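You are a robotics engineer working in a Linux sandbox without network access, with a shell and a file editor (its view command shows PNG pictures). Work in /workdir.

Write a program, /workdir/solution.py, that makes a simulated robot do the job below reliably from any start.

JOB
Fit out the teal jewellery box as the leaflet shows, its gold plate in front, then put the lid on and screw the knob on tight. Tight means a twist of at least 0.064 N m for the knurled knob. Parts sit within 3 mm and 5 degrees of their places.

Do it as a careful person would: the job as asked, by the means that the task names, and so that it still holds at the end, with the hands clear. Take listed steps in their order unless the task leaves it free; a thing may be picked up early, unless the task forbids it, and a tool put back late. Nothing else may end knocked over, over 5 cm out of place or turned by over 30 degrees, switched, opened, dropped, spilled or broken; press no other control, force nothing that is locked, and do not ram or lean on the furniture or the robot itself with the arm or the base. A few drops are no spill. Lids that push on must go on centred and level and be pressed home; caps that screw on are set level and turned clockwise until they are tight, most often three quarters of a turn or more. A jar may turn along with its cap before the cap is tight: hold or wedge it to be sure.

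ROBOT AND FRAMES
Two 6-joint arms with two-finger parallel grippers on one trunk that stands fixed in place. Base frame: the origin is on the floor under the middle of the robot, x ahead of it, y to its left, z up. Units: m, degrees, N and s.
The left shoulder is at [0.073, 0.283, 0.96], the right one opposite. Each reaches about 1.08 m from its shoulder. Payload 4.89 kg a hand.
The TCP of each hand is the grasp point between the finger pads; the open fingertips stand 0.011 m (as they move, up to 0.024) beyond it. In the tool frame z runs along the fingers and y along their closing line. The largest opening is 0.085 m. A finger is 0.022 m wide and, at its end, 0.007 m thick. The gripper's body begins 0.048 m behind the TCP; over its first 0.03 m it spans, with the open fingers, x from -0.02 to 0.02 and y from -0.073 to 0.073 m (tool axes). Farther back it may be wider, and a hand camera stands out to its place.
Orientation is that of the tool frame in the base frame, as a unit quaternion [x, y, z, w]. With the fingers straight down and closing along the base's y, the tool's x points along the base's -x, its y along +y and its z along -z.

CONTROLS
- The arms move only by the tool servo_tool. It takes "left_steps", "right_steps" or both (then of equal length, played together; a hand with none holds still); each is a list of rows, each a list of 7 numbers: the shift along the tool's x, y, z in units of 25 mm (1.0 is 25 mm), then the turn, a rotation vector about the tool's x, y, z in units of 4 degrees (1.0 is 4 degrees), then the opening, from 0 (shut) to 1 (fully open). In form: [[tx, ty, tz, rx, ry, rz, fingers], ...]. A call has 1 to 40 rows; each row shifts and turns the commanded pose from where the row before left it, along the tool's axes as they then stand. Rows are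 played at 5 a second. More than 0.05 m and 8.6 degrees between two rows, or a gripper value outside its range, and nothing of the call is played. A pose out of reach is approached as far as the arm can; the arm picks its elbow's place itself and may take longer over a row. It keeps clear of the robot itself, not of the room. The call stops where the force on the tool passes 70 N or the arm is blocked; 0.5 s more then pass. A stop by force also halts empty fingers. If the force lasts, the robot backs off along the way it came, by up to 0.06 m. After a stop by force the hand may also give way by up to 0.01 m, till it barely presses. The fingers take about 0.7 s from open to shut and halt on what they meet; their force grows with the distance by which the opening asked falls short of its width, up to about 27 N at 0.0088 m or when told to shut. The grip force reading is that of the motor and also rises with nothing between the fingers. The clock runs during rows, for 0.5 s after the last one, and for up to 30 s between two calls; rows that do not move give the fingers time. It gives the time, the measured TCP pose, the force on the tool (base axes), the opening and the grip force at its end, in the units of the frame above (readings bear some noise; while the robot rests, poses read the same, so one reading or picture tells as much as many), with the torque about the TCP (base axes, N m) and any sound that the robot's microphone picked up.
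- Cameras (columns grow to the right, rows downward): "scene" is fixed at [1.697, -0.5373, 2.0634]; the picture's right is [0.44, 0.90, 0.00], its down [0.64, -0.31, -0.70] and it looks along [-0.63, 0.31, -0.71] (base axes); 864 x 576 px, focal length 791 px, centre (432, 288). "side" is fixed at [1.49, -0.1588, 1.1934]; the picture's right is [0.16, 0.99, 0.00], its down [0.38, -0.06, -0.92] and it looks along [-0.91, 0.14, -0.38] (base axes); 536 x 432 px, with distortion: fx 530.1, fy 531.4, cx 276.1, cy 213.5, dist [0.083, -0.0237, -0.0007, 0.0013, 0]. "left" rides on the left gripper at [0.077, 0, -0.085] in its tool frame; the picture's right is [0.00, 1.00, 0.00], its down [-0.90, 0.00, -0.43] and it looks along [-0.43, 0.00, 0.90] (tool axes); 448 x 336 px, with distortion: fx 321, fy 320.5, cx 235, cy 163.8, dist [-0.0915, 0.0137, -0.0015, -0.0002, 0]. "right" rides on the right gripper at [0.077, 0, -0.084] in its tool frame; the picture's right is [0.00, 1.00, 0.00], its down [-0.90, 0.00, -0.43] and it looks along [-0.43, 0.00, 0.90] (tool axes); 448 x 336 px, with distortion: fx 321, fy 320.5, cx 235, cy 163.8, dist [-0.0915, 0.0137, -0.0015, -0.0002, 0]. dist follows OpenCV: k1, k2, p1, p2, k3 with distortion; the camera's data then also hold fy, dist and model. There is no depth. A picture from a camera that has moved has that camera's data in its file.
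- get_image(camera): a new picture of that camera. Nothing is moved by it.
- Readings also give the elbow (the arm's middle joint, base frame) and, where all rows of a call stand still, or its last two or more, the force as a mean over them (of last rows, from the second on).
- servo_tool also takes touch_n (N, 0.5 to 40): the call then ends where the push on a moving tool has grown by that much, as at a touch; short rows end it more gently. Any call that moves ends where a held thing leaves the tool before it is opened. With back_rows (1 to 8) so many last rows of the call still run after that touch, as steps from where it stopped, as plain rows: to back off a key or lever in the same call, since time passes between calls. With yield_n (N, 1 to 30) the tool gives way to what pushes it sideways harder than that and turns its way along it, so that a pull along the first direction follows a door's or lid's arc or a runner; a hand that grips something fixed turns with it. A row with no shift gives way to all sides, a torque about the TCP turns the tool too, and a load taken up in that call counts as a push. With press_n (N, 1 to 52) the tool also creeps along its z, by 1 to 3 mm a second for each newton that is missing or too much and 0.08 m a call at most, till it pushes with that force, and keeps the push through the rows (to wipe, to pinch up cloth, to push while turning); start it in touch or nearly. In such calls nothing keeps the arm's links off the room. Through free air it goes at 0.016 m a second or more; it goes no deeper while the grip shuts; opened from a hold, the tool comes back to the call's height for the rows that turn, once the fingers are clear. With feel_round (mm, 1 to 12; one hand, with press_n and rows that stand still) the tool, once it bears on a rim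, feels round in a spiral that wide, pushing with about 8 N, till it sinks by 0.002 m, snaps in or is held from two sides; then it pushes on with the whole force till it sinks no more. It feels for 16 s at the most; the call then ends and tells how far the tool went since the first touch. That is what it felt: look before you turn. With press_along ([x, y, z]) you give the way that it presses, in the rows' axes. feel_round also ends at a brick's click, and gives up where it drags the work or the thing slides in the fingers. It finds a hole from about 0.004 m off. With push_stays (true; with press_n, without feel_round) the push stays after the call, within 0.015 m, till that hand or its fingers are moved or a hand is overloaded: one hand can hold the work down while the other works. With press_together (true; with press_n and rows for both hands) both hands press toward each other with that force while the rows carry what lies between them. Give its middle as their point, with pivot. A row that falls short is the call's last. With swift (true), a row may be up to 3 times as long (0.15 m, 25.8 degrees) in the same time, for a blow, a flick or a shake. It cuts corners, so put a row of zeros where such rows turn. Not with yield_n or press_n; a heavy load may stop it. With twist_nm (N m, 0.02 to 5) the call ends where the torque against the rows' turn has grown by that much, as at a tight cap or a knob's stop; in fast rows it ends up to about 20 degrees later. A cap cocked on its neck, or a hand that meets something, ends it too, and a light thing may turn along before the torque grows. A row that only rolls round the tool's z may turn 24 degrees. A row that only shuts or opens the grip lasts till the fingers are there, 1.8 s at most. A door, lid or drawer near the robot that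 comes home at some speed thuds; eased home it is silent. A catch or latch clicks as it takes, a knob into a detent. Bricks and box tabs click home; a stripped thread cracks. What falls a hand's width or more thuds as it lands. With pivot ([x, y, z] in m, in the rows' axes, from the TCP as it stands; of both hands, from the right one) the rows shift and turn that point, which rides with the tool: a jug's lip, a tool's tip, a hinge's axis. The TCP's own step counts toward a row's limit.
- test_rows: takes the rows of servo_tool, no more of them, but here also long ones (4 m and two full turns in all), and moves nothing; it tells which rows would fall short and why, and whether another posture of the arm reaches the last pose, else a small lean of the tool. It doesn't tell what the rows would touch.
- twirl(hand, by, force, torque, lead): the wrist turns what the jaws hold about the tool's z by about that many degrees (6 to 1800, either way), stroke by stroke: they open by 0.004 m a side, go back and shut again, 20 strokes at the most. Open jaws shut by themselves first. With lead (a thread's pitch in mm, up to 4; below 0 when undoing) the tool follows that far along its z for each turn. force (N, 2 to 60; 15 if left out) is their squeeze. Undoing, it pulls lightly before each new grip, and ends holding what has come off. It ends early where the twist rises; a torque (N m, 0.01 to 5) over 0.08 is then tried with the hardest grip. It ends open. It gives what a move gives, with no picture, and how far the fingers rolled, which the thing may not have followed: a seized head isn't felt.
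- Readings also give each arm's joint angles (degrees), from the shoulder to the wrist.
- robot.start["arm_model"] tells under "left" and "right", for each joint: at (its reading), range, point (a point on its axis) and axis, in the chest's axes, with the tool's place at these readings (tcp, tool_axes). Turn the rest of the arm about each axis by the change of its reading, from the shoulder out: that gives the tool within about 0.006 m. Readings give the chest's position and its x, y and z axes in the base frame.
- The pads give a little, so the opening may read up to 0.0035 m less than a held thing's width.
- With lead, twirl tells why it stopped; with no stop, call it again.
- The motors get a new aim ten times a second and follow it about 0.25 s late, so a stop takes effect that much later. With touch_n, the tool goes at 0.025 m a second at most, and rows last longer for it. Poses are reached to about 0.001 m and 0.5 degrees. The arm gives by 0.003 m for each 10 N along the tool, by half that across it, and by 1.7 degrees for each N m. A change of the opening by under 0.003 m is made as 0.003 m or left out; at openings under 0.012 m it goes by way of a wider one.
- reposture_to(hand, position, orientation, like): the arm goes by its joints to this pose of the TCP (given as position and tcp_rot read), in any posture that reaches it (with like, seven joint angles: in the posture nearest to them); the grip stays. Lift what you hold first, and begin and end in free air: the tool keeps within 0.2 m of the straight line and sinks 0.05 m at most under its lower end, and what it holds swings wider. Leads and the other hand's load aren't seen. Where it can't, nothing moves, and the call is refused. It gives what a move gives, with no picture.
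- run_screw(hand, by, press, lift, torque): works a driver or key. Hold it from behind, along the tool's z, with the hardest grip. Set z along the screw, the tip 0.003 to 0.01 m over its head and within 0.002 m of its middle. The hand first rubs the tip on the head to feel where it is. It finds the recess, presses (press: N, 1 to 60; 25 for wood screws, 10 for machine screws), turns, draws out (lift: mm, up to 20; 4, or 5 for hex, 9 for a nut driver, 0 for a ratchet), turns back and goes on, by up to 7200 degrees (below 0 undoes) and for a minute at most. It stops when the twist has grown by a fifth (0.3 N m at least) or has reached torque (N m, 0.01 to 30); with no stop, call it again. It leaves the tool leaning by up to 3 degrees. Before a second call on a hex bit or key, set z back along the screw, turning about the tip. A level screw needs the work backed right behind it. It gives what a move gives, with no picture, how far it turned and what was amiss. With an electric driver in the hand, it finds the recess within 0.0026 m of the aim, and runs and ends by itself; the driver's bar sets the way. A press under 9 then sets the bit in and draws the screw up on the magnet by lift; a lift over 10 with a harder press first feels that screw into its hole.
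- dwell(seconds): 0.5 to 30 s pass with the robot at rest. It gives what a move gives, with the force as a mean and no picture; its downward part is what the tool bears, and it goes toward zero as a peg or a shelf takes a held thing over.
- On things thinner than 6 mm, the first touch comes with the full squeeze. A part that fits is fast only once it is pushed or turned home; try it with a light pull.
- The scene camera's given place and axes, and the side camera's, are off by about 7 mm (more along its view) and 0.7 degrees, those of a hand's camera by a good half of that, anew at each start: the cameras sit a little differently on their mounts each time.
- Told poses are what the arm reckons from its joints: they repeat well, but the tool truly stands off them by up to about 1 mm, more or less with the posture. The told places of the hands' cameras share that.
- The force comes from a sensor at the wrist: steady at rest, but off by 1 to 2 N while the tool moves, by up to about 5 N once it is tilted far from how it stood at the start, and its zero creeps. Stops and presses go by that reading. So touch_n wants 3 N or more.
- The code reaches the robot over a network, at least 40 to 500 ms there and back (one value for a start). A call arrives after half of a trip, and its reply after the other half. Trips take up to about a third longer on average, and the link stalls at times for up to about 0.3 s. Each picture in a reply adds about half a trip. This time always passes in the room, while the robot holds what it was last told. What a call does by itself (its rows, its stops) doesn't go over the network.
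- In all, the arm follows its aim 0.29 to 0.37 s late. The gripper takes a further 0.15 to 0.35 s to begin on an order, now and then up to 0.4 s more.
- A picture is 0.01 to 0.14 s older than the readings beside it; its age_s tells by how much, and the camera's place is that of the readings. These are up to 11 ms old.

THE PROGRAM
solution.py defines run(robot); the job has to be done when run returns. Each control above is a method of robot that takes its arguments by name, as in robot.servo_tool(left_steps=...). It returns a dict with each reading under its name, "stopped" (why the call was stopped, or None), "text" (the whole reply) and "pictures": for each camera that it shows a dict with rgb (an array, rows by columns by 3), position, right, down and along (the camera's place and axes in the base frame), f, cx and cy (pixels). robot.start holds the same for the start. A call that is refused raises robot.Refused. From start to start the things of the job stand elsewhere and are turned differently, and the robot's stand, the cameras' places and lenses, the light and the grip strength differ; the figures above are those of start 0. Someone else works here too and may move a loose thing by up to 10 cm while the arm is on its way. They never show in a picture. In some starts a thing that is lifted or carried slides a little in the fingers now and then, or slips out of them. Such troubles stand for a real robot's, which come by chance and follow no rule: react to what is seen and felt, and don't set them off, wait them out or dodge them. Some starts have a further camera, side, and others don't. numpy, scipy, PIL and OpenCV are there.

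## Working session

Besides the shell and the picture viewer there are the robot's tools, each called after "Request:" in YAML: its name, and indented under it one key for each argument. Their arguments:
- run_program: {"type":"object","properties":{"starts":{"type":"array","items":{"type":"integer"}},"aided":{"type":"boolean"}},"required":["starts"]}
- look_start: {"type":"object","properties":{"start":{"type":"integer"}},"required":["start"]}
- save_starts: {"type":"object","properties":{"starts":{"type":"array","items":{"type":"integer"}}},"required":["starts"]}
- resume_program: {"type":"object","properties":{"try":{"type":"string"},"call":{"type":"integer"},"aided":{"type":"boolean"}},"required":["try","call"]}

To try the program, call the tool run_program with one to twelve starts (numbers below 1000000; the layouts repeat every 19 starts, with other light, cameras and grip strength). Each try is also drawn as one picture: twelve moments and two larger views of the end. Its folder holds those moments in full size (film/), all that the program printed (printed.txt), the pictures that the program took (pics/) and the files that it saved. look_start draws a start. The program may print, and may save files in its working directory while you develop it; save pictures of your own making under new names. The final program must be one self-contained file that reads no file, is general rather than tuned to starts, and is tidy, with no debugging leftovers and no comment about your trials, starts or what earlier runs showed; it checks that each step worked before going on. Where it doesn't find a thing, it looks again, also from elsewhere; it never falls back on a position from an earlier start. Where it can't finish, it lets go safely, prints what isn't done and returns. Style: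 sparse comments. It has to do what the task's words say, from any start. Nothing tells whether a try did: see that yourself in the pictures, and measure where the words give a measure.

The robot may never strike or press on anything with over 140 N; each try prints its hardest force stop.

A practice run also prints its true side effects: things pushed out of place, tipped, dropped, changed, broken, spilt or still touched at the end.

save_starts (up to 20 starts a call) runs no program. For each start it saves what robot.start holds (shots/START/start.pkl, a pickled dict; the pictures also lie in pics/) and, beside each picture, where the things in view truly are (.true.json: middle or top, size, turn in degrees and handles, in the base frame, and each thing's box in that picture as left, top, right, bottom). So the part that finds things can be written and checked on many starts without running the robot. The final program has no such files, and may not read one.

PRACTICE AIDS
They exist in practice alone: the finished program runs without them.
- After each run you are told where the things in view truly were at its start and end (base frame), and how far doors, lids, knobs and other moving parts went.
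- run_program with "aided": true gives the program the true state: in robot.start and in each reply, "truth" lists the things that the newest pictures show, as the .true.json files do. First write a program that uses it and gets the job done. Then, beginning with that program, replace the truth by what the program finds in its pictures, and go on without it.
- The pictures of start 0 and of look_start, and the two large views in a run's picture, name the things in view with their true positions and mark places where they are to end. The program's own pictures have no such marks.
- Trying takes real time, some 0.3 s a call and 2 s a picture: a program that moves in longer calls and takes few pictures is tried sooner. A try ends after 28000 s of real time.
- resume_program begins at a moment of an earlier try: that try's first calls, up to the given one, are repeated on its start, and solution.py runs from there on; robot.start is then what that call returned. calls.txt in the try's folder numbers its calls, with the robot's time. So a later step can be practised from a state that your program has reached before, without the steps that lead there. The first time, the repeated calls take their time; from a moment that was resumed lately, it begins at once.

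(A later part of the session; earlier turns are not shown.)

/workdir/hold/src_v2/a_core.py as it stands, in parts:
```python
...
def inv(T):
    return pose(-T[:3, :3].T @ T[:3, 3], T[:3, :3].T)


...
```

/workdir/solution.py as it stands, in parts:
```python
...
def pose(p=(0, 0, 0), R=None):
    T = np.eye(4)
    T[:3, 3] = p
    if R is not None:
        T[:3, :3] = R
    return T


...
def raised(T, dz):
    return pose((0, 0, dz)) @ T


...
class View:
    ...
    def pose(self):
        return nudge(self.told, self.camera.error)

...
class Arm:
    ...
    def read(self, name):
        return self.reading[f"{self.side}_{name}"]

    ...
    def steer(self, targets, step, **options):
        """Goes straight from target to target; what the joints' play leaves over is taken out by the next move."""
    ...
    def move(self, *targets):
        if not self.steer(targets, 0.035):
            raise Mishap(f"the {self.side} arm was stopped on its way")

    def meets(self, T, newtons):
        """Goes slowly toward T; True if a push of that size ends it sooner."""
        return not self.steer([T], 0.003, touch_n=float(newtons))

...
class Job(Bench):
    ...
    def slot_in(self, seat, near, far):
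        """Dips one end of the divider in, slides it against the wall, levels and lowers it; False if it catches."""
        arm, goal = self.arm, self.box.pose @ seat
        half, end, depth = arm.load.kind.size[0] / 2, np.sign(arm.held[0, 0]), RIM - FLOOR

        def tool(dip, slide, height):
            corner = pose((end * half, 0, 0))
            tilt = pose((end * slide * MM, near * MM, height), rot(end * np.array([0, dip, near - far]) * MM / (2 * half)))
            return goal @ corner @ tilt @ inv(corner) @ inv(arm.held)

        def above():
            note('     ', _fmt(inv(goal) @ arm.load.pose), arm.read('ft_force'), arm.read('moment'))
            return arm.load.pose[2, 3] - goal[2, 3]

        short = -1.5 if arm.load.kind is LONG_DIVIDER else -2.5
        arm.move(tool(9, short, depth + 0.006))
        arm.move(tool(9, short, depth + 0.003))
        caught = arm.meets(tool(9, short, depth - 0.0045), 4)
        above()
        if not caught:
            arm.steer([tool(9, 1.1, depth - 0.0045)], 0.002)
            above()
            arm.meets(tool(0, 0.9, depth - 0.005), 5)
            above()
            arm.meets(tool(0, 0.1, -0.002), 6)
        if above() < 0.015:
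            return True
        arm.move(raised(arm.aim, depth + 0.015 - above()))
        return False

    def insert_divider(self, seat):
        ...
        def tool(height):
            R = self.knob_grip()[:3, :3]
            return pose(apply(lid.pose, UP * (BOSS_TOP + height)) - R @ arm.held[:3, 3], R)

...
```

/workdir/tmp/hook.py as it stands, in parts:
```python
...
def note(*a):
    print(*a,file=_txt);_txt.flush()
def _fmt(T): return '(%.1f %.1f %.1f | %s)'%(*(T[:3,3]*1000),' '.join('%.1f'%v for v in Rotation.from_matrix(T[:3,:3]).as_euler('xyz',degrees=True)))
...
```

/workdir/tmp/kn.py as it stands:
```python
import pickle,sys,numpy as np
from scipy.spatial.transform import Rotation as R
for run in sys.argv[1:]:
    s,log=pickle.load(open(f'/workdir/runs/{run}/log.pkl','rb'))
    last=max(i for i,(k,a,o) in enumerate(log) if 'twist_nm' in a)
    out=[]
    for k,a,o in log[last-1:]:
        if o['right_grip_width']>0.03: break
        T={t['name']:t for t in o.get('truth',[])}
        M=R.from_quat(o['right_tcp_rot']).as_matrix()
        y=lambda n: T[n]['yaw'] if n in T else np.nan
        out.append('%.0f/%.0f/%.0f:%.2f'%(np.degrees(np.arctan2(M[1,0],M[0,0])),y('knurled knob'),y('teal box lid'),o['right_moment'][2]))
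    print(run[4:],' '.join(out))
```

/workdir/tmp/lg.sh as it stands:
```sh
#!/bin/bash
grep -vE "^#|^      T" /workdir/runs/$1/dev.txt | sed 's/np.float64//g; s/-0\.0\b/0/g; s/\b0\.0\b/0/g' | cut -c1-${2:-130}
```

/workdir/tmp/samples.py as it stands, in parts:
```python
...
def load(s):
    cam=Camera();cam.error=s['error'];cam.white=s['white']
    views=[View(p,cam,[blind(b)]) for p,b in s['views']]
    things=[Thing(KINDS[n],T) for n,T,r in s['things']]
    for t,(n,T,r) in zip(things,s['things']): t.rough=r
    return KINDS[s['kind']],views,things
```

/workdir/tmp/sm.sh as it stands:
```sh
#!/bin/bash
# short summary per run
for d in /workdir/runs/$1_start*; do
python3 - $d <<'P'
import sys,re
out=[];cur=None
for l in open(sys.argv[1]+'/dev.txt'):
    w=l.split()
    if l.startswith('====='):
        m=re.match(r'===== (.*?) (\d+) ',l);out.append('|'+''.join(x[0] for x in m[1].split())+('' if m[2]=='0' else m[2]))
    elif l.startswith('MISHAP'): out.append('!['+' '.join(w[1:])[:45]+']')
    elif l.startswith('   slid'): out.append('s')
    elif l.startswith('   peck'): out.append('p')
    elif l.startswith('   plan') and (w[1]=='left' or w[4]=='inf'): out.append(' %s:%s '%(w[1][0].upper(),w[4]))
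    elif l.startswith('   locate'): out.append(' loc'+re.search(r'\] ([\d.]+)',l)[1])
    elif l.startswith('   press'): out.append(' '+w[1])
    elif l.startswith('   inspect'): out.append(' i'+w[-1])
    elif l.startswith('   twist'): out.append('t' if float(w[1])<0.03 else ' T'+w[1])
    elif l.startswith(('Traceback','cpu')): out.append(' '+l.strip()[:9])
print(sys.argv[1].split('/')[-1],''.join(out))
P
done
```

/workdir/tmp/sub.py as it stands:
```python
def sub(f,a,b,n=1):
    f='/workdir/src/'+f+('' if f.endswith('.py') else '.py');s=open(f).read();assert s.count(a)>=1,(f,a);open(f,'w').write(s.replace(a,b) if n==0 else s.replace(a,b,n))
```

```bash
cd /workdir && python3 - <<'E'
exec(open('tmp/sub.py').read())
sub('f_job','''        def above():
            note('     ', _fmt(inv(goal) @ arm.load.pose), arm.read('ft_force'), arm.read('moment'))
            return arm.load.pose[2, 3] - goal[2, 3]

''','')
N="note('     ', _fmt(inv(goal) @ arm.load.pose), arm.read('ft_force'), arm.read('moment'))"
sub('f_job','''        caught = arm.meets(tool(9, short, depth - 0.0045), 4)
        above()
        if not caught:
            arm.steer([tool(9, 1.1, depth - 0.0045)], 0.002)
            above()
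            arm.meets(tool(0, 0.9, depth - 0.005), 5)
            above()
            arm.meets(tool(0, 0.1, -0.002), 6)
        if above() < 0.015:
            return True
        arm.move(raised(arm.aim, depth + 0.015 - above()))
        return False
''',f'''        if not arm.meets(tool(9, short, depth - 0.0045), 4):
            {N}
            arm.steer([tool(9, 1.1, depth - 0.0045)], 0.002)
            {N}
            arm.meets(tool(0, 0.9, depth - 0.005), 5)
            {N}
            arm.meets(tool(0, 0.1, -0.002), 6)
        {N}
        above = arm.load.pose[2, 3] - goal[2, 3]
        if above > 0.015:
            arm.move(raised(arm.aim, depth + 0.015 - above))
        return above <= 0.015
''')
E
cat > build.sh <<'E'
#!/bin/bash
cd /workdir
if [ "$1" = final ]; then cat src/*.py | grep -vE '^\s*note\(' > solution.py
else cat src/*.py tmp/hook.py > solution.py; for f in "$@"; do cat tmp/$f.py >> solution.py; done; fi
python3 -m py_compile solution.py
E
./build.sh final; grep -nE "note\(|_fmt|truth" solution.py; python3 -m pyflakes solution.py 2>&1 | head; wc solution.py; cp -r src hold/src_v3; ./build.sh; sed -n '/===== long/,/inspect/p' runs/028_start54/dev.txt | grep -vE "^#|^      T" | cut -c1-150
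```

```text
python3.13: No module named pyflakes
 1748 10400 82086 solution.py
===== long divider 0 (451.4 165.7 746.7 | 0.0 0.0 -5.6)
   press 0.6
   plan right 224 4 13 (0, '(12.0 -0.0 35.7 | 180.0 0.0 -0.0)', 0, '(668.0 126.1 744.2 | 0.0 0.0 -16.7)')
   refit long divider (-0.1 -0.5 0.0 | 0.0 0.0 -0.0) 0.92 1.0
   refit box (0.3 -0.0 0.0 | 0.0 0.0 -0.0) 0.97 1.0
   slid 0.0
   refit box (0.2 -0.2 0.0 | 0.0 0.0 -0.0) 0.92 1.0
   end (0.1 0.2 0.0 | 0.0 0.0 0.0) 0.9
      (-0.9 0.2 29.6 | 0.1 2.8 0.1) [-0.1, -0.2, 1.2] [-0.05, 0.05, -0.03]
      (-0.9 0.2 29.6 | 0.1 2.8 0.1) [-0.1, -0.2, 1.2] [-0.05, 0.05, -0.03]
      (-0.9 0.2 29.6 | 0.1 2.8 0.1) [-0.1, -0.2, 1.2] [-0.05, 0.05, -0.03]
   slid -0.3
   refit box (-0.2 0.0 0.0 | 0.0 0.0 0.0) 0.92 1.0
   end (0.1 0.2 0.0 | -0.0 0.0 0.0) 0.91
      (-1.6 -0.1 30.7 | 0.1 3.1 0.1) [-0.1, -0.7, -0.2] [0.11, 0.01, 0.0]
      (-1.6 -0.1 30.7 | 0.1 3.1 0.1) [-0.1, -0.7, -0.2] [0.11, 0.01, 0.0]
      (-1.6 -0.1 30.7 | 0.1 3.1 0.1) [-0.1, -0.7, -0.2] [0.11, 0.01, 0.0]
   slid 0.3
   refit box (0.1 -0.1 0.0 | 0.0 0.0 0.0) 0.95 1.0
   end (0.0 0.3 0.0 | 0.0 0.0 -0.0) 0.89
      (-1.3 1.2 30.2 | 0.4 2.4 0.3) [0.0, -0.4, 0.5] [0.05, -0.01, 0.01]
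      (-1.3 1.2 30.2 | 0.4 2.4 0.3) [0.0, -0.4, 0.5] [0.05, -0.01, 0.01]
      (-1.3 1.2 30.2 | 0.4 2.4 0.3) [0.0, -0.4, 0.5] [0.05, -0.01, 0.01]
   slid 2.2
   refit box (-0.0 0.1 0.0 | 0.0 0.0 -0.0) 0.92 1.0
   end (0.2 0.2 0.0 | -0.0 0.0 0.0) 0.88
      (-1.5 -0.3 26.9 | -0.1 2.9 -0.2) [0.1, -0.6, 0.8] [0.09, 0.02, 0.02]
      (1.6 -0.8 27.3 | 0.0 2.9 0.3) [-0.7, 0.8, 0.8] [-0.08, 0.02, 0.01]
      (1.0 -1.0 24.5 | 0.2 1.7 0.1) [-0.1, -0.1, -0.3] [0.02, 0.0, -0.01]
      (0.9 -0.8 5.4 | 0.1 0.2 0.0) [-0.2, 0.7, 1.2] [-0.13, 0.01, -0.01]
   press -0.2
   refit box (-2.0 0.6 0.0 | 0.0 0.0 0.1) 0.94 1.0
   inspect (0.7 0.1 0.0 | 0.0 0.0 -0.0) 0.78
```

Request:
run_program:
  starts: [57,58,59,60,61,62,63,64,65,66,67,68]
  aided: true

```text
start 57: the program ran to its end; ended at 606 s after 302 calls; force stops 0; side effects: none; picture: runs/029_start57/film.png
truly, at the start (base frame, m): teal jewellery box middle [0.633, 0.068, 0.756], turned 1.0 degrees; long divider middle [0.42, 0.191, 0.761], turned 16.0 degrees; short divider middle [0.441, 0.12, 0.761], turned 16.0 degrees; short divider middle [0.431, 0.155, 0.761], turned 16.0 degrees; ring pad middle [0.369, -0.014, 0.758], turned 22.0 degrees; ring pad middle [0.923, -0.021, 0.758], turned -179.0 degrees; watch pillow middle [0.776, -0.076, 0.758], turned 130.0 degrees; earring pad middle [0.563, -0.103, 0.758], turned -163.0 degrees; teal box lid middle [0.926, 0.113, 0.763], turned 0.0 degrees; knurled knob middle [0.673, -0.081, 0.749], turned 37.0 degrees; leaflet middle [0.631, 0.361, 0.873], turned 4.0 degrees; divider rack middle [0.431, 0.155, 0.749], turned 16.0 degrees
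truly, at the end (base frame, m): teal jewellery box middle [0.634, 0.065, 0.756], turned 1.0 degrees; long divider middle [0.633, 0.065, 0.758], turned 1.0 degrees; short divider middle [0.606, 0.065, 0.758], turned 90.0 degrees; short divider middle [0.661, 0.066, 0.758], turned 91.0 degrees; ring pad middle [0.577, 0.093, 0.763], turned 1.0 degrees; ring pad middle [0.578, 0.037, 0.763], turned -179.0 degrees; watch pillow middle [0.633, 0.038, 0.763], turned 0.0 degrees; earring pad middle [0.688, 0.093, 0.763], turned -180.0 degrees; teal box lid middle [0.634, 0.066, 0.781], turned 0.0 degrees; knurled knob middle [0.634, 0.066, 0.809], turned -33.0 degrees
truly, parts that move: red gift tray left inner wall turns from 90 (shut) to 0 (open) degrees: 0 at the start, 0 to 0 on the way, 0 at the end; red gift tray left front ear turns from 90 (shut) to 0 (open) degrees: 0 at the start, 0 to 0 on the way, 0 at the end; red gift tray left back ear turns from 90 (shut) to 0 (open) degrees: 0 at the start, 0 to 0 on the way, 0 at the end; red gift tray left outer wall turns from 90 (shut) to 0 (open) degrees: 0 at the start, 0 to 0 on the way, 0 at the end

start 58: the program ran to its end; ended at 751 s after 341 calls; force stops 0; side effects: none; picture: runs/029_start58/film.png
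truly, at the start (base frame, m): teal jewellery box middle [0.6, 0.024, 0.756], turned -179.0 degrees; long divider middle [0.38, 0.167, 0.761], turned -13.0 degrees; short divider middle [0.364, 0.095, 0.761], turned -13.0 degrees; short divider middle [0.372, 0.131, 0.761], turned -13.0 degrees; ring pad middle [0.521, 0.15, 0.758], turned -18.0 degrees; ring pad middle [0.775, -0.09, 0.758], turned -114.0 degrees; watch pillow middle [0.859, -0.136, 0.758], turned 155.0 degrees; earring pad middle [0.404, 0.003, 0.758], turned 153.0 degrees; teal box lid middle [0.854, 0.079, 0.763], turned 9.0 degrees; knurled knob middle [0.698, -0.143, 0.749], turned -158.0 degrees; leaflet middle [0.655, 0.336, 0.873], turned -3.0 degrees; divider rack middle [0.372, 0.131, 0.749], turned -13.0 degrees
truly, at the end (base frame, m): teal jewellery box middle [0.544, -0.008, 0.756], turned -180.0 degrees; long divider middle [0.544, -0.008, 0.758], turned -180.0 degrees; short divider middle [0.572, -0.008, 0.758], turned -90.0 degrees; short divider middle [0.516, -0.008, 0.758], turned -89.0 degrees; ring pad middle [0.599, -0.035, 0.763], turned 0.0 degrees; ring pad middle [0.6, 0.02, 0.763], turned 180.0 degrees; watch pillow middle [0.544, 0.021, 0.763], turned 0.0 degrees; earring pad middle [0.489, -0.035, 0.763], turned 90.0 degrees; teal box lid middle [0.544, -0.008, 0.781], turned 0.0 degrees; knurled knob middle [0.544, -0.008, 0.809], turned 126.0 degrees
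truly, parts that move: red gift tray left inner wall turns from 90 (shut) to 0 (open) degrees: 0 at the start, 0 to 0 on the way, 0 at the end; red gift tray left wall top turns from 90 (shut) to 0 (open) degrees: 0 at the start, 0 to 0 on the way, 0 at the end

start 59: the program ran to its end; ended at 680 s after 299 calls; force stops 0; side effects: none; picture: runs/029_start59/film.png
truly, at the start (base frame, m): teal jewellery box middle [0.631, 0.049, 0.756], turned -2.0 degrees; long divider middle [0.376, 0.15, 0.761], turned 0.0 degrees; short divider middle [0.376, 0.076, 0.761], turned 0.0 degrees; short divider middle [0.376, 0.113, 0.761], turned 0.0 degrees; ring pad middle [0.474, -0.024, 0.758], turned 66.0 degrees; ring pad middle [0.961, -0.102, 0.758], turned 76.0 degrees; watch pillow middle [0.801, -0.092, 0.758], turned -131.0 degrees; earring pad middle [0.39, -0.143, 0.758], turned -154.0 degrees; teal box lid middle [0.864, 0.094, 0.763], turned 2.0 degrees; knurled knob middle [0.662, -0.076, 0.749], turned 101.0 degrees; leaflet middle [0.549, 0.315, 0.873], turned -9.0 degrees; divider rack middle [0.376, 0.113, 0.749], turned 0.0 degrees
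truly, at the end (base frame, m): teal jewellery box middle [0.632, 0.048, 0.756], turned -2.0 degrees; long divider middle [0.632, 0.049, 0.758], turned -2.0 degrees; short divider middle [0.604, 0.049, 0.758], turned -92.0 degrees; short divider middle [0.66, 0.048, 0.758], turned -91.0 degrees; ring pad middle [0.577, 0.077, 0.763], turned -2.0 degrees; ring pad middle [0.575, 0.023, 0.763], turned 178.0 degrees; watch pillow middle [0.632, 0.02, 0.763], turned 179.0 degrees; earring pad middle [0.689, 0.075, 0.763], turned 178.0 degrees; teal box lid middle [0.632, 0.049, 0.781], turned -1.0 degrees; knurled knob middle [0.632, 0.049, 0.809], turned 99.0 degrees
truly, parts that move: red gift tray left inner wall turns from 90 (shut) to 0 (open) degrees: 0 at the start, 0 to 0 on the way, 0 at the end; red gift tray left wall top turns from 90 (shut) to 0 (open) degrees: 0 at the start, 0 to 0 on the way, 0 at the end; red gift tray left front ear turns from 90 (shut) to 0 (open) degrees: 0 at the start, 0 to 0 on the way, 0 at the end; red gift tray left outer wall turns from 90 (shut) to 0 (open) degrees: 0 at the start, 0 to 0 on the way, 0 at the end; red gift tray left back ear turns from 90 (shut) to 0 (open) degrees: 0 at the start, 0 to 0 on the way, 0 at the end

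start 60: the program ran to its end; ended at 607 s after 298 calls; force stops 0; side effects: none; picture: runs/029_start60/film.png
truly, at the start (base frame, m): teal jewellery box middle [0.614, 0.106, 0.756], turned 7.0 degrees; long divider middle [0.401, 0.205, 0.761], turned -29.0 degrees; short divider middle [0.365, 0.141, 0.761], turned -29.0 degrees; short divider middle [0.383, 0.173, 0.761], turned -29.0 degrees; ring pad middle [0.376, -0.095, 0.758], turned -76.0 degrees; ring pad middle [0.947, -0.041, 0.758], turned 103.0 degrees; watch pillow middle [0.78, -0.118, 0.758], turned 100.0 degrees; earring pad middle [0.686, -0.108, 0.758], turned 44.0 degrees; teal box lid middle [0.87, 0.153, 0.763], turned 158.0 degrees; knurled knob middle [0.655, -0.036, 0.749], turned 45.0 degrees; leaflet middle [0.614, 0.395, 0.873], turned 0.0 degrees; divider rack middle [0.383, 0.173, 0.749], turned -29.0 degrees
truly, at the end (base frame, m): teal jewellery box middle [0.614, 0.105, 0.756], turned 7.0 degrees; long divider middle [0.613, 0.105, 0.758], turned -173.0 degrees; short divider middle [0.586, 0.102, 0.758], turned -83.0 degrees; short divider middle [0.641, 0.109, 0.758], turned -83.0 degrees; ring pad middle [0.555, 0.125, 0.763], turned 7.0 degrees; ring pad middle [0.562, 0.07, 0.763], turned -173.0 degrees; watch pillow middle [0.616, 0.077, 0.763], turned 8.0 degrees; earring pad middle [0.666, 0.14, 0.763], turned 7.0 degrees; teal box lid middle [0.614, 0.105, 0.781], turned -172.0 degrees; knurled knob middle [0.614, 0.105, 0.809], turned -8.0 degrees
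truly, parts that move: red gift tray left inner wall turns from 90 (shut) to 0 (open) degrees: 0 at the start, 0 to 0 on the way, 0 at the end; red gift tray left wall top turns from 90 (shut) to 0 (open) degrees: 0 at the start, 0 to 0 on the way, 0 at the end; red gift tray left front ear turns from 90 (shut) to 0 (open) degrees: 0 at the start, 0 to 0 on the way, 0 at the end; red gift tray left outer wall turns from 90 (shut) to 0 (open) degrees: 0 at the start, 0 to 0 on the way, 0 at the end; red gift tray left back ear turns from 90 (shut) to 0 (open) degrees: 0 at the start, 0 to 0 on the way, 0 at the end

start 61: the program ran to its end; ended at 848 s after 330 calls; force stops 0; side effects: none; picture: runs/029_start61/film.png
truly, at the start (base frame, m): teal jewellery box middle [0.648, 0.017, 0.756], turned -91.0 degrees; long divider middle [0.41, 0.083, 0.761], turned 23.0 degrees; short divider middle [0.439, 0.015, 0.761], turned 23.0 degrees; short divider middle [0.424, 0.049, 0.761], turned 23.0 degrees; ring pad middle [0.515, -0.207, 0.758], turned 23.0 degrees; ring pad middle [0.82, -0.206, 0.758], turned 145.0 degrees; watch pillow middle [0.907, -0.112, 0.758], turned -27.0 degrees; earring pad middle [0.708, -0.193, 0.758], turned -106.0 degrees; teal box lid middle [0.825, 0.034, 0.763], turned -87.0 degrees; knurled knob middle [0.798, -0.102, 0.749], turned 100.0 degrees; leaflet middle [0.67, 0.306, 0.873], turned 0.0 degrees; divider rack middle [0.424, 0.049, 0.749], turned 23.0 degrees
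truly, at the end (base frame, m): teal jewellery box middle [0.631, 0.037, 0.756], turned -93.0 degrees; long divider middle [0.631, 0.037, 0.758], turned 87.0 degrees; short divider middle [0.632, 0.065, 0.758], turned 177.0 degrees; short divider middle [0.629, 0.009, 0.758], turned 177.0 degrees; ring pad middle [0.663, 0.091, 0.763], turned 86.0 degrees; ring pad middle [0.607, 0.094, 0.763], turned -94.0 degrees; watch pillow middle [0.604, 0.039, 0.763], turned -93.0 degrees; earring pad middle [0.657, -0.02, 0.763], turned -93.0 degrees; teal box lid middle [0.632, 0.037, 0.781], turned -93.0 degrees; knurled knob middle [0.632, 0.037, 0.809], turned 19.0 degrees
truly, parts that move: red gift tray left inner wall turns from 90 (shut) to 0 (open) degrees: 0 at the start, 0 to 0 on the way, 0 at the end; red gift tray left wall top turns from 90 (shut) to 0 (open) degrees: 0 at the start, 0 to 0 on the way, 0 at the end

start 62: the program ran to its end; ended at 745 s after 321 calls; force stops 0; side effects: none; picture: runs/029_start62/film.png
truly, at the start (base frame, m): teal jewellery box middle [0.602, 0.058, 0.756], turned 78.0 degrees; long divider middle [0.409, 0.236, 0.761], turned 9.0 degrees; short divider middle [0.42, 0.163, 0.761], turned 9.0 degrees; short divider middle [0.414, 0.199, 0.761], turned 9.0 degrees; ring pad middle [0.664, -0.118, 0.758], turned -105.0 degrees; ring pad middle [0.931, -0.104, 0.758], turned -107.0 degrees; watch pillow middle [0.628, 0.214, 0.758], turned 167.0 degrees; earring pad middle [0.427, 0.057, 0.758], turned 121.0 degrees; teal box lid middle [0.867, 0.082, 0.763], turned -165.0 degrees; knurled knob middle [0.757, -0.085, 0.749], turned 55.0 degrees; leaflet middle [0.707, 0.39, 0.873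], turned 3.0 degrees; divider rack middle [0.414, 0.199, 0.749], turned 9.0 degrees
truly, at the end (base frame, m): teal jewellery box middle [0.603, 0.057, 0.756], turned 78.0 degrees; long divider middle [0.603, 0.056, 0.758], turned 78.0 degrees; short divider middle [0.597, 0.029, 0.758], turned 168.0 degrees; short divider middle [0.608, 0.084, 0.758], turned 168.0 degrees; ring pad middle [0.618, -0.004, 0.763], turned -102.0 degrees; ring pad middle [0.564, 0.008, 0.763], turned -102.0 degrees; watch pillow middle [0.629, 0.05, 0.763], turned 79.0 degrees; earring pad middle [0.586, 0.116, 0.763], turned 78.0 degrees; teal box lid middle [0.602, 0.056, 0.781], turned -102.0 degrees; knurled knob middle [0.602, 0.056, 0.809], turned -16.0 degrees
truly, parts that move: red gift tray left inner wall turns from 90 (shut) to 0 (open) degrees: 0 at the start, 0 to 0 on the way, 0 at the end; red gift tray left front ear turns from 90 (shut) to 0 (open) degrees: 0 at the start, 0 to 0 on the way, 0 at the end; red gift tray left wall top turns from 90 (shut) to 0 (open) degrees: 0 at the start, 0 to 0 on the way, 0 at the end; red gift tray left outer wall turns from 90 (shut) to 0 (open) degrees: 0 at the start, 0 to 0 on the way, 0 at the end

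start 63: the program ran to its end; ended at 600 s after 297 calls; force stops 0; side effects: none; picture: runs/029_start63/film.png
truly, at the start (base frame, m): teal jewellery box middle [0.625, 0.001, 0.756], turned 8.0 degrees; long divider middle [0.36, 0.058, 0.761], turned -12.0 degrees; short divider middle [0.344, -0.015, 0.761], turned -12.0 degrees; short divider middle [0.352, 0.021, 0.761], turned -12.0 degrees; ring pad middle [0.476, 0.131, 0.758], turned -60.0 degrees; ring pad middle [0.892, -0.154, 0.758], turned 52.0 degrees; watch pillow middle [0.982, -0.096, 0.758], turned 71.0 degrees; earring pad middle [0.677, -0.124, 0.758], turned -162.0 degrees; teal box lid middle [0.88, 0.05, 0.763], turned -21.0 degrees; knurled knob middle [0.761, -0.089, 0.749], turned -123.0 degrees; leaflet middle [0.643, 0.343, 0.873], turned -5.0 degrees; divider rack middle [0.352, 0.021, 0.749], turned -12.0 degrees
truly, at the end (base frame, m): teal jewellery box middle [0.625, 0.001, 0.756], turned 8.0 degrees; long divider middle [0.625, 0.001, 0.758], turned -172.0 degrees; short divider middle [0.597, -0.003, 0.758], turned -82.0 degrees; short divider middle [0.653, 0.005, 0.758], turned -82.0 degrees; ring pad middle [0.567, 0.02, 0.763], turned 8.0 degrees; ring pad middle [0.574, -0.035, 0.763], turned 8.0 degrees; watch pillow middle [0.628, -0.027, 0.763], turned 9.0 degrees; earring pad middle [0.677, 0.036, 0.763], turned -172.0 degrees; teal box lid middle [0.626, 0.0, 0.781], turned -172.0 degrees; knurled knob middle [0.626, 0.0, 0.809], turned 160.0 degrees
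truly, parts that move: red gift tray left inner wall turns from 90 (shut) to 0 (open) degrees: 0 at the start, 0 to 0 on the way, 0 at the end; red gift tray left front ear turns from 90 (shut) to 0 (open) degrees: 0 at the start, 0 to 0 on the way, 0 at the end; red gift tray left wall top turns from 90 (shut) to 0 (open) degrees: 0 at the start, 0 to 0 on the way, 0 at the end; red gift tray left outer wall turns from 90 (shut) to 0 (open) degrees: 0 at the start, 0 to 0 on the way, 0 at the end; red gift tray left back ear turns from 90 (shut) to 0 (open) degrees: 0 at the start, 0 to 0 on the way, 0 at the end

start 64: the program ran to its end; ended at 742 s after 323 calls; force stops 0; side effects: none; picture: runs/029_start64/film.png
truly, at the start (base frame, m): teal jewellery box middle [0.666, 0.125, 0.756], turned 110.0 degrees; long divider middle [0.442, 0.197, 0.761], turned 9.0 degrees; short divider middle [0.453, 0.124, 0.761], turned 9.0 degrees; short divider middle [0.447, 0.161, 0.761], turned 9.0 degrees; ring pad middle [0.417, -0.09, 0.758], turned 159.0 degrees; ring pad middle [0.925, -0.059, 0.758], turned 161.0 degrees; watch pillow middle [0.757, -0.038, 0.758], turned 16.0 degrees; earring pad middle [0.535, -0.089, 0.758], turned 103.0 degrees; teal box lid middle [0.939, 0.085, 0.763], turned -20.0 degrees; knurled knob middle [0.788, -0.101, 0.749], turned -145.0 degrees; leaflet middle [0.736, 0.393, 0.873], turned -2.0 degrees; divider rack middle [0.447, 0.161, 0.749], turned 9.0 degrees
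truly, at the end (base frame, m): teal jewellery box middle [0.666, 0.124, 0.756], turned 110.0 degrees; long divider middle [0.667, 0.124, 0.758], turned 110.0 degrees; short divider middle [0.676, 0.098, 0.758], turned 20.0 degrees; short divider middle [0.657, 0.151, 0.758], turned 20.0 degrees; ring pad middle [0.659, 0.062, 0.763], turned 110.0 degrees; ring pad middle [0.711, 0.081, 0.763], turned 110.0 degrees; watch pillow middle [0.692, 0.133, 0.763], turned 110.0 degrees; earring pad middle [0.621, 0.167, 0.763], turned 110.0 degrees; teal box lid middle [0.666, 0.124, 0.781], turned 110.0 degrees; knurled knob middle [0.666, 0.124, 0.809], turned 169.0 degrees
truly, parts that move: red gift tray left inner wall turns from 90 (shut) to 0 (open) degrees: 0 at the start, 0 to 0 on the way, 0 at the end; red gift tray left front ear turns from 90 (shut) to 0 (open) degrees: 0 at the start, 0 to 0 on the way, 0 at the end; red gift tray left wall top turns from 90 (shut) to 0 (open) degrees: 0 at the start, 0 to 0 on the way, 0 at the end; red gift tray left outer wall turns from 90 (shut) to 0 (open) degrees: 0 at the start, 0 to 0 on the way, 0 at the end; red gift tray left back ear turns from 90 (shut) to 0 (open) degrees: 0 at the start, 0 to 0 on the way, 0 at the end

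start 65: the program ran to its end; ended at 613 s after 299 calls; force stops 0; side effects: none; picture: runs/029_start65/film.png
truly, at the start (base frame, m): teal jewellery box middle [0.668, 0.023, 0.756], turned 3.0 degrees; long divider middle [0.47, -0.037, 0.761], turned -18.0 degrees; short divider middle [0.448, -0.108, 0.761], turned -18.0 degrees; short divider middle [0.459, -0.073, 0.761], turned -18.0 degrees; ring pad middle [0.354, 0.049, 0.758], turned 116.0 degrees; ring pad middle [0.689, -0.115, 0.758], turned 60.0 degrees; watch pillow middle [0.905, -0.126, 0.758], turned -126.0 degrees; earring pad middle [0.515, -0.201, 0.758], turned 162.0 degrees; teal box lid middle [0.915, 0.061, 0.763], turned -180.0 degrees; knurled knob middle [0.831, -0.05, 0.749], turned -39.0 degrees; leaflet middle [0.623, 0.243, 0.873], turned 1.0 degrees; divider rack middle [0.459, -0.073, 0.749], turned -18.0 degrees
truly, at the end (base frame, m): teal jewellery box middle [0.67, 0.023, 0.756], turned 2.0 degrees; long divider middle [0.67, 0.023, 0.758], turned -178.0 degrees; short divider middle [0.642, 0.021, 0.758], turned -88.0 degrees; short divider middle [0.698, 0.024, 0.758], turned -87.0 degrees; ring pad middle [0.613, 0.048, 0.763], turned -178.0 degrees; ring pad middle [0.615, -0.008, 0.763], turned 1.0 degrees; watch pillow middle [0.672, -0.005, 0.763], turned -177.0 degrees; earring pad middle [0.724, 0.052, 0.763], turned -178.0 degrees; teal box lid middle [0.67, 0.023, 0.781], turned -177.0 degrees; knurled knob middle [0.67, 0.023, 0.809], turned -108.0 degrees

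start 66: the program ran to its end; ended at 649 s after 298 calls; force stops 0; side effects: none; picture: runs/029_start66/film.png
truly, at the start (base frame, m): teal jewellery box middle [0.674, 0.151, 0.756], turned 7.0 degrees; long divider middle [0.439, 0.189, 0.761], turned -15.0 degrees; short divider middle [0.42, 0.117, 0.761], turned -15.0 degrees; short divider middle [0.43, 0.153, 0.761], turned -15.0 degrees; ring pad middle [0.431, 0.276, 0.758], turned -136.0 degrees; ring pad middle [0.814, -0.025, 0.758], turned 85.0 degrees; watch pillow middle [1.005, -0.033, 0.758], turned 7.0 degrees; earring pad middle [0.525, -0.024, 0.758], turned -52.0 degrees; teal box lid middle [0.911, 0.127, 0.763], turned -17.0 degrees; knurled knob middle [0.647, -0.065, 0.749], turned 105.0 degrees; leaflet middle [0.612, 0.454, 0.873], turned 2.0 degrees; divider rack middle [0.43, 0.153, 0.749], turned -15.0 degrees
truly, at the end (base frame, m): teal jewellery box middle [0.677, 0.15, 0.756], turned 7.0 degrees; long divider middle [0.677, 0.151, 0.758], turned -173.0 degrees; short divider middle [0.649, 0.147, 0.758], turned -82.0 degrees; short divider middle [0.704, 0.154, 0.758], turned -82.0 degrees; ring pad middle [0.618, 0.171, 0.763], turned -171.0 degrees; ring pad middle [0.625, 0.116, 0.763], turned -173.0 degrees; watch pillow middle [0.679, 0.124, 0.763], turned 8.0 degrees; earring pad middle [0.727, 0.186, 0.763], turned -82.0 degrees; teal box lid middle [0.676, 0.151, 0.781], turned 7.0 degrees; knurled knob middle [0.676, 0.151, 0.809], turned -42.0 degrees
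truly, parts that move: red gift tray left inner wall turns from 90 (shut) to 0 (open) degrees: 0 at the start, 0 to 0 on the way, 0 at the end; red gift tray left front ear turns from 90 (shut) to 0 (open) degrees: 0 at the start, 0 to 0 on the way, 0 at the end; red gift tray left wall top turns from 90 (shut) to 0 (open) degrees: 0 at the start, 0 to 0 on the way, 0 at the end; red gift tray left outer wall turns from 90 (shut) to 0 (open) degrees: 0 at the start, 0 to 0 on the way, 0 at the end; red gift tray left back ear turns from 90 (shut) to 0 (open) degrees: 0 at the start, 0 to 0 on the way, 0 at the end

start 67: the program ran to its end; ended at 657 s after 299 calls; force stops 0; side effects: none; picture: runs/029_start67/film.png
truly, at the start (base frame, m): teal jewellery box middle [0.628, 0.073, 0.756], turned -164.0 degrees; long divider middle [0.385, 0.156, 0.761], turned 6.0 degrees; short divider middle [0.393, 0.083, 0.761], turned 6.0 degrees; short divider middle [0.389, 0.119, 0.761], turned 6.0 degrees; ring pad middle [0.402, -0.082, 0.758], turned 93.0 degrees; ring pad middle [0.628, -0.13, 0.758], turned 154.0 degrees; watch pillow middle [0.871, -0.097, 0.758], turned -140.0 degrees; earring pad middle [0.49, -0.074, 0.758], turned -109.0 degrees; teal box lid middle [0.896, 0.064, 0.763], turned -20.0 degrees; knurled knob middle [0.622, -0.061, 0.749], turned 111.0 degrees; leaflet middle [0.733, 0.323, 0.873], turned 11.0 degrees; divider rack middle [0.389, 0.119, 0.749], turned 6.0 degrees
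truly, at the end (base frame, m): teal jewellery box middle [0.628, 0.073, 0.756], turned -164.0 degrees; long divider middle [0.627, 0.073, 0.758], turned 16.0 degrees; short divider middle [0.654, 0.08, 0.758], turned 106.0 degrees; short divider middle [0.6, 0.065, 0.758], turned 106.0 degrees; ring pad middle [0.689, 0.061, 0.763], turned -164.0 degrees; ring pad middle [0.673, 0.115, 0.763], turned -164.0 degrees; watch pillow middle [0.62, 0.1, 0.763], turned -163.0 degrees; earring pad middle [0.582, 0.03, 0.763], turned -74.0 degrees; teal box lid middle [0.627, 0.073, 0.781], turned -164.0 degrees; knurled knob middle [0.627, 0.073, 0.809], turned 56.0 degrees
truly, parts that move: red gift tray left inner wall turns from 90 (shut) to 0 (open) degrees: 0 at the start, 0 to 0 on the way, 0 at the end

start 68: the program ran to its end; ended at 796 s after 346 calls; force stops 0; side effects: none; picture: runs/029_start68/film.png
truly, at the start (base frame, m): teal jewellery box middle [0.62, 0.015, 0.756], turned 4.0 degrees; long divider middle [0.366, 0.145, 0.761], turned 10.0 degrees; short divider middle [0.38, 0.072, 0.761], turned 10.0 degrees; short divider middle [0.373, 0.108, 0.761], turned 10.0 degrees; ring pad middle [0.378, -0.058, 0.758], turned -166.0 degrees; ring pad middle [0.868, 0.103, 0.758], turned -45.0 degrees; watch pillow middle [1.015, -0.079, 0.758], turned 94.0 degrees; earring pad middle [0.473, -0.069, 0.758], turned -27.0 degrees; teal box lid middle [0.806, -0.047, 0.763], turned -88.0 degrees; knurled knob middle [0.7, -0.127, 0.749], turned 141.0 degrees; leaflet middle [0.722, 0.348, 0.873], turned -5.0 degrees; divider rack middle [0.373, 0.108, 0.749], turned 10.0 degrees
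truly, at the end (base frame, m): teal jewellery box middle [0.62, 0.014, 0.756], turned 3.0 degrees; long divider middle [0.62, 0.014, 0.758], turned 3.0 degrees; short divider middle [0.592, 0.013, 0.758], turned 93.0 degrees; short divider middle [0.647, 0.016, 0.758], turned 93.0 degrees; ring pad middle [0.563, 0.039, 0.763], turned -177.0 degrees; ring pad middle [0.566, -0.016, 0.763], turned 4.0 degrees; watch pillow middle [0.621, -0.014, 0.763], turned 4.0 degrees; earring pad middle [0.673, 0.045, 0.763], turned 3.0 degrees; teal box lid middle [0.62, 0.015, 0.781], turned -177.0 degrees; knurled knob middle [0.62, 0.015, 0.809], turned 70.0 degrees
truly, parts that move: red gift tray left inner wall turns from 90 (shut) to 0 (open) degrees: 0 at the start, 0 to 0 on the way, 0 at the end; red gift tray left wall top turns from 90 (shut) to 0 (open) degrees: 0 at the start, 0 to 0 on the way, 0 at the end; red gift tray left back ear turns from 90 (shut) to 0 (open) degrees: 0 at the start, 0 to 0 on the way, 0 at the end; red gift tray left front ear turns from 90 (shut) to 0 (open) degrees: 0 at the start, 0 to 0 on the way, 0 at the end; red gift tray left outer wall turns from 90 (shut) to 0 (open) degrees: 0 at the start, 0 to 0 on the way, 0 at the end
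```

```bash
cd /workdir && bash tmp/sm.sh 029 && python3 tmp/ck.py 029; bash tmp/lg.sh 029_start61 | sed -n '/===== long/,/===== short/p' | head -40
```

```text
029_start57 |ld 0.8s 0.1 i0.9|sds -0.1 i0.6|sds -0.1 i0.6|rpp 0.1 i0.96|rpp -0.2 i0.97|wpp -0.5 i0.37|epp 0.1 i0.95|lp -0.4 i0.88|kt T0.030tttt T0.105 -0.0 cpu 17.88
029_start58 |ld 0.6![the long divider has slipped out]|ld1 loc0.85s -0.1 i0.75|sds 0.1 i0.58|sds -0.1 i0.58|rpp -0.0 i0.96|rp![the ring pad has slipped out]|rp1 loc0.94p -0.2 i0.94|wpp -0.8 i0.4|epp -0.1 i0.94|lp -0.7 i0.92|ktttttt T0.100 0.2 cpu 29.92
029_start59 |ld 0.9s 0.3 i0.64|sds 0.2 i0.56|sds 0.1 i0.57|rpp 0.1 i0.97|rpp 0.0 i0.98|wpp -0.6 i0.57|epp 0.3 i0.92|lp -0.3 i0.84|kttttt T0.035 T0.095 0.3 cpu 16.76
029_start60 |ld 0.6s -0.4 i0.69|sds -0.2 i0.58|sds -0.2 i0.59|rpp -0.3 i0.96|rpp -0.2 i0.97|wpp -0.9 i0.53|epp -0.2 i0.9|lp -0.8 i0.91|ktttttt T0.105 0.1 cpu 16.06
029_start61 |ld 27.9![the box's floor was not felt]|ld1 loc0.75s 0.8s 0.1 i0.76|sds -0.0 i0.6|sds 0.1 i0.59|rpp 0.1 i0.96|rpp -0.0 i0.96|wpp -0.6 i0.59|epp -0.0 i0.97|lp -0.4 i0.91|ktttttt T0.100 -0.0 cpu 23.13
029_start62 |ld 0.3s -0.3 i0.78|sds -0.1 i0.58|sds -0.4 i0.58|rpp -0.5 i0.94|rpp -0.1 i0.96|wpp -0.6 i0.25|ep![the earring pad is not where it was]|ep1 loc0.85p -0.3 i0.88|lp -0.7 i0.89|ktttttt T0.185 0.0 cpu 22.34
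029_start63 |ld 0.6s 0.2 i0.82|sds 0.2 i0.57|sds 0.4 i0.56|rpp 0.1 i0.95|rpp -0.0 i0.97|wpp -0.5 i0.33|epp 0.3 i0.92|lp -0.4 i0.88|ktttttt T0.095 0.3 cpu 17.15
029_start64 |ld -0.1s 0.0 i0.9|sds 0.0 i0.59|sds 0.1 i0.58|rp![the ring pad is not where it was]|rp1 loc0.94 loc0.96p 0.0 i0.95|rpp 0.0 i0.95|wpp -0.6 i0.32|epp 0.0 i0.91|lp -0.5 i0.85|ktttttt T0.105 0.0 cpu 30.09
029_start65 |ld 0.0s 0.0 i0.9|sds 0.2 i0.59|sds -0.1 i0.58|rpp 0.2 i0.94|rpp 0.1 i0.97|wpp -0.5 i0.64|epp 0.0 i0.92|lp -0.5 i0.84|ktttttt T0.110 0.0 cpu 17.17
029_start66 |ld 0.8s -0.1 i0.85|sds 0.2 i0.6|sds 0.1 i0.6|rpp 0.2 i0.93|rpp -0.1 i0.96|wpp -0.4 i0.37|epp -0.0 i0.87|lp -0.4 i0.9|ktttttt T0.105 0.2 cpu 17.71
029_start67 |ld -0.0s 0.5 i0.81|sds 0.3 i0.59|sds 0.4 i0.59|rpp 0.4 i0.95|rpp 0.3 i0.93|wpp -0.4 i0.48|epp 0.3 i0.95|lp -0.3 i0.9|ktttttt T0.105 0.5 cpu 17.35
029_start68 |ld 0.4s 0.0 i0.88|sds 0.2 i0.6|sds 0.3 i0.6|rpp 0.1 i0.96|rppp 0.0 i0.96|wp R:inf ![the watch pillow has slipped out]|wp1 loc0.93 loc0.93 R:inf  loc0.92p -0.4 i0.46|epp 0.1 i0.88|lp -0.5 i0.84|k T0.040ttttt T0.100 0.3 cpu 52.40
029_start57 OK  xy 1.7 z 0.5 yaw 1 n=9  
029_start58 OK  xy 1.2 z 0.5 yaw 1 n=9  
029_start59 OK  xy 1.3 z 0.5 yaw 1 n=9  
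029_start60 OK  xy 1.5 z 0.5 yaw 1 n=9  
029_start61 OK  xy 1.4 z 0.5 yaw 1 n=9  
029_start62 OK  xy 1.8 z 0.5 yaw 1 n=9  
029_start63 OK  xy 1.4 z 0.5 yaw 1 n=9  
029_start64 OK  xy 1.0 z 0.5 yaw 0 n=9  
029_start65 OK  xy 1.4 z 0.5 yaw 1 n=9  
029_start66 OK  xy 2.4 z 0.5 yaw 2 n=9  
029_start67 OK  xy 1.4 z 0.5 yaw 1 n=9  
029_start68 OK  xy 1.0 z 0.5 yaw 1 n=9  
===== long divider 0 (410.3 82.6 746.0 | 0 0 23.0)
   press 27.9
MISHAP the box's floor was not felt
===== long divider 1 (410.3 82.6 746.0 | 0 0 23.0)
   follow box (-77.8 -19.7 0 | 0 0 -1.3) 0.92
   follow divider rack (-0.3 0.3 0 | 0 0 -0.1) 0.96
   locate long divider [0.41  0.083 0.759] 0.75 (409.9 82.8 747.3 | 0 0 22.9)
   slide box [ 0.   -0.06  0.  ] 1.9552923001641476 (629.6 95.2 767.9 | 180.0 0 -77.9)
   follow box (57.3 1.8 0 | 0 0 -0.7) 0.91
   press 0.8
   plan right 224 2 9 (0, '(-12.0 0 35.7 | 180.0 0 180.0)', 0, '(628.9 37.8 744.5 | 0 0 86.8)')
   refit long divider (-0.3 0.2 0 | 0 0 0) 0.98 0.94
   refit box (0.2 -0.2 0 | 0 0 0) 0.92 1.0
   slid 0.7
   refit box (-0.3 0.1 0 | 0 0 0) 0.91 1.0
   end (0.2 0.3 0 | 0 0 0) 0.97
      (1.8 0.3 27.0 | 0.1 -3.1 0) [-0.2, 0.1, -0.2] [-0.03, -0.04, 0.01]
      (-0.6 0.1 26.8 | 0.1 -3.1 0) [-0.2, 0.1, -0.4] [-0.03, -0.03, 0.01]
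      (-0.9 -0.3 22.5 | -0.2 0.2 0) [0, 0.3, 0.1] [-0.04, 0, 0.01]
      (-0.4 -0.6 0 | -0.3 0 0.1) [-0.7, -0.5, 3.3] [0.3, -0.07, 0.04]
   press 0.1
   refit box (0.8 0.4 0 | 0 0 0) 0.95 1.0
   inspect (-0.1 0.1 0 | 0 0 -0.1) 0.76
===== short divider 0 (438.8 14.6 746.8 | 0 0 22.9)
```

```bash
cd /workdir && cat tmp/x_knob.py; grep -h "   twist" runs/02[89]_*/dev.txt | awk '$2<0.06{n++;s+=$2;q+=$2*$2} END{print n,s/n,sqrt(q/n-(s/n)^2)}'; python3 tmp/kn.py $(cd runs; ls -d 029_*); grep -nE "twist_nm" runs/029_start63/dev.txt | cut -c1-170
```

```text
def _dev(robot):
    def tr(o,m):
        note('   >',[t.get('yaw') for t in o['truth'] if t['name'] in('knurled knob','teal jewellery box','teal box lid')],o['right_joint angles'][-1],m,np.round(np.mean(m),3),o['right_mean force'][2],o['stopped'],[l for l in o['text'].split('\n') if 'sound' in l or 'hear' in l])
    def tq(**k):
        os=[robot.servo_tool(right_steps=[[0]*7]*1,**k) for _ in range(5)]
        tr(os[-1],[o['right_moment'][2] for o in os])
    robot.servo_tool(right_steps=[[0,0,0,0,0,-5,0.44]]*9)
    robot.servo_tool(right_steps=[[0]*7]*4)
    tq()
    for i in range(4):
        robot.servo_tool(right_steps=[[0,0,0,0,0,1.25,0]]*3);tq()
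    for i in range(16):
        robot.servo_tool(right_steps=[[0,0,0,0,0,1.25,0]]*1);tq()
    note('   > press')
    for i in range(8):
        o=robot.servo_tool(right_steps=[[0]*7]*4+[[0,0,0,0,0,1.25,0]]*1+[[0]*7]*2,press_n=15.0);tr(o,[o['right_moment'][2]])
144 0.0121875 0.00781111
start57 -29/74/0:-0.01 -120/-17/0:-0.03 -122/-19/0:0.11 -125/-22/0:0.08 -127/-24/0:0.08 -129/-26/0:0.10 -132/-29/0:0.09 -134/-31/0:0.11 -137/-33/0:0.14 -137/-33/0:0.13 -137/-33/0:0.12
start58 -30/-134/0:-0.01 -123/132/0:-0.10 -125/131/0:0.07 -127/128/0:0.10 -129/126/0:0.12 -129/126/0:0.11 -129/126/0:0.11
start59 -31/-165/-1:-0.03 -118/108/-1:-0.05 -119/107/-1:0.06 -122/104/-1:0.05 -124/102/-1:0.09 -127/99/-1:0.10 -127/99/-1:0.09 -127/99/-1:0.08
start60 -26/91/-173:-0.01 -119/-2/-172:-0.08 -121/-3/-172:0.09 -123/-6/-172:0.09 -126/-8/-172:0.10 -126/-8/-172:0.10 -126/-8/-172:0.09
start61 -31/131/-93:0.01 -133/29/-93:-0.08 -135/28/-93:0.11 -137/26/-93:0.11 -140/23/-93:0.11 -142/21/-93:0.12 -144/19/-93:0.13 -144/19/-93:0.12 -144/19/-93:0.11
start62 -28/93/-101:0.02 -125/-4/-101:-0.09 -127/-6/-101:0.11 -129/-8/-101:0.13 -132/-11/-101:0.12 -134/-13/-101:0.13 -137/-15/-101:0.13 -139/-16/-101:0.13 -141/-16/-101:0.13 -144/-16/-101:0.07 -147/-16/-101:-0.01 -149/-16/-102:0.11 -151/-16/-102:0.22 -151/-16/-102:0.20 -151/-16/-102:0.19
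start63 -34/-105/-172:0.02 -124/164/-172:-0.04 -126/162/-172:0.12 -128/160/-172:0.14 -128/160/-172:0.12 -128/160/-172:0.13
start64 -28/-91/110:0.01 -120/178/110:-0.07 -122/175/110:0.09 -125/173/110:0.09 -127/171/110:0.12 -129/169/110:0.13 -129/169/110:0.13 -129/169/110:0.12
start65 -34/-6/-178:0.00 -127/-99/-177:-0.08 -130/-101/-177:0.10 -132/-103/-177:0.11 -135/-106/-177:0.12 -137/-108/-177:0.13 -137/-108/-177:0.12 -137/-108/-177:0.12
start66 -27/-162/7:0.00 99/-35/7:-0.08 97/-37/7:0.09 95/-39/7:0.10 93/-42/7:0.11 93/-42/7:0.10 93/-42/7:0.11
start67 -29/165/-164:0.01 -129/65/-164:-0.06 -132/63/-164:0.08 -134/60/-164:0.11 -136/58/-164:0.12 -139/56/-164:0.13 -139/56/-164:0.12 -139/56/-164:0.12
start68 -32/169/-177:0.00 -123/75/-177:-0.10 -125/73/-177:0.10 -128/70/-177:0.11 -128/70/-177:0.11 -128/70/-177:0.11
392:#217 t=410.7 r servo n=40 {'press_n': 4.0, 'twist_nm': 0.07} [0.6258, 0.0003, 0.8302] F [-0.8, -0.6, 3.0] M [0.03, -0.07, 0.05] w 0.0248 23.0 
405:#228 t=437.9 r servo n=40 {'press_n': 4.0, 'twist_nm': 0.07} [0.6258, 0.0004, 0.8276] F [-0.6, 0.0, 3.3] M [-0.04, -0.07, 0.07] w 0.0245 22.7 
418:#239 t=464.9 r servo n=40 {'press_n': 4.0, 'twist_nm': 0.07} [0.6258, 0.0007, 0.8258] F [-1.2, -0.2, 3.7] M [-0.03, -0.14, 0.05] w 0.0245 22.7 
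431:#250 t=492.9 r servo n=40 {'press_n': 4.0, 'twist_nm': 0.07} [0.6259, 0.0008, 0.8273] F [-0.9, -0.4, 3.0] M [0.01, -0.09, 0.04] w 0.0245 23.1 
444:#261 t=521.5 r servo n=40 {'press_n': 4.0, 'twist_nm': 0.07} [0.6259, 0.0006, 0.8259] F [-1.4, -0.7, 5.2] M [-0.01, -0.06, 0.04] w 0.0245 22.4 
457:#272 t=549.3 r servo n=40 {'press_n': 4.0, 'twist_nm': 0.07} [0.626, 0.0004, 0.8275] F [-0.4, -0.6, 3.3] M [0.02, -0.05, 0.04] w 0.0245 23.4 
470:#283 t=571.8 r servo n=40 {'press_n': 4.0, 'twist_nm': 0.07} [0.6258, 0.0007, 0.8259] F [-0.8, -0.8, 1.6] M [0.01, -0.12, -0.04] w 0.0245 22.2 stopped in row 16 (righ
```

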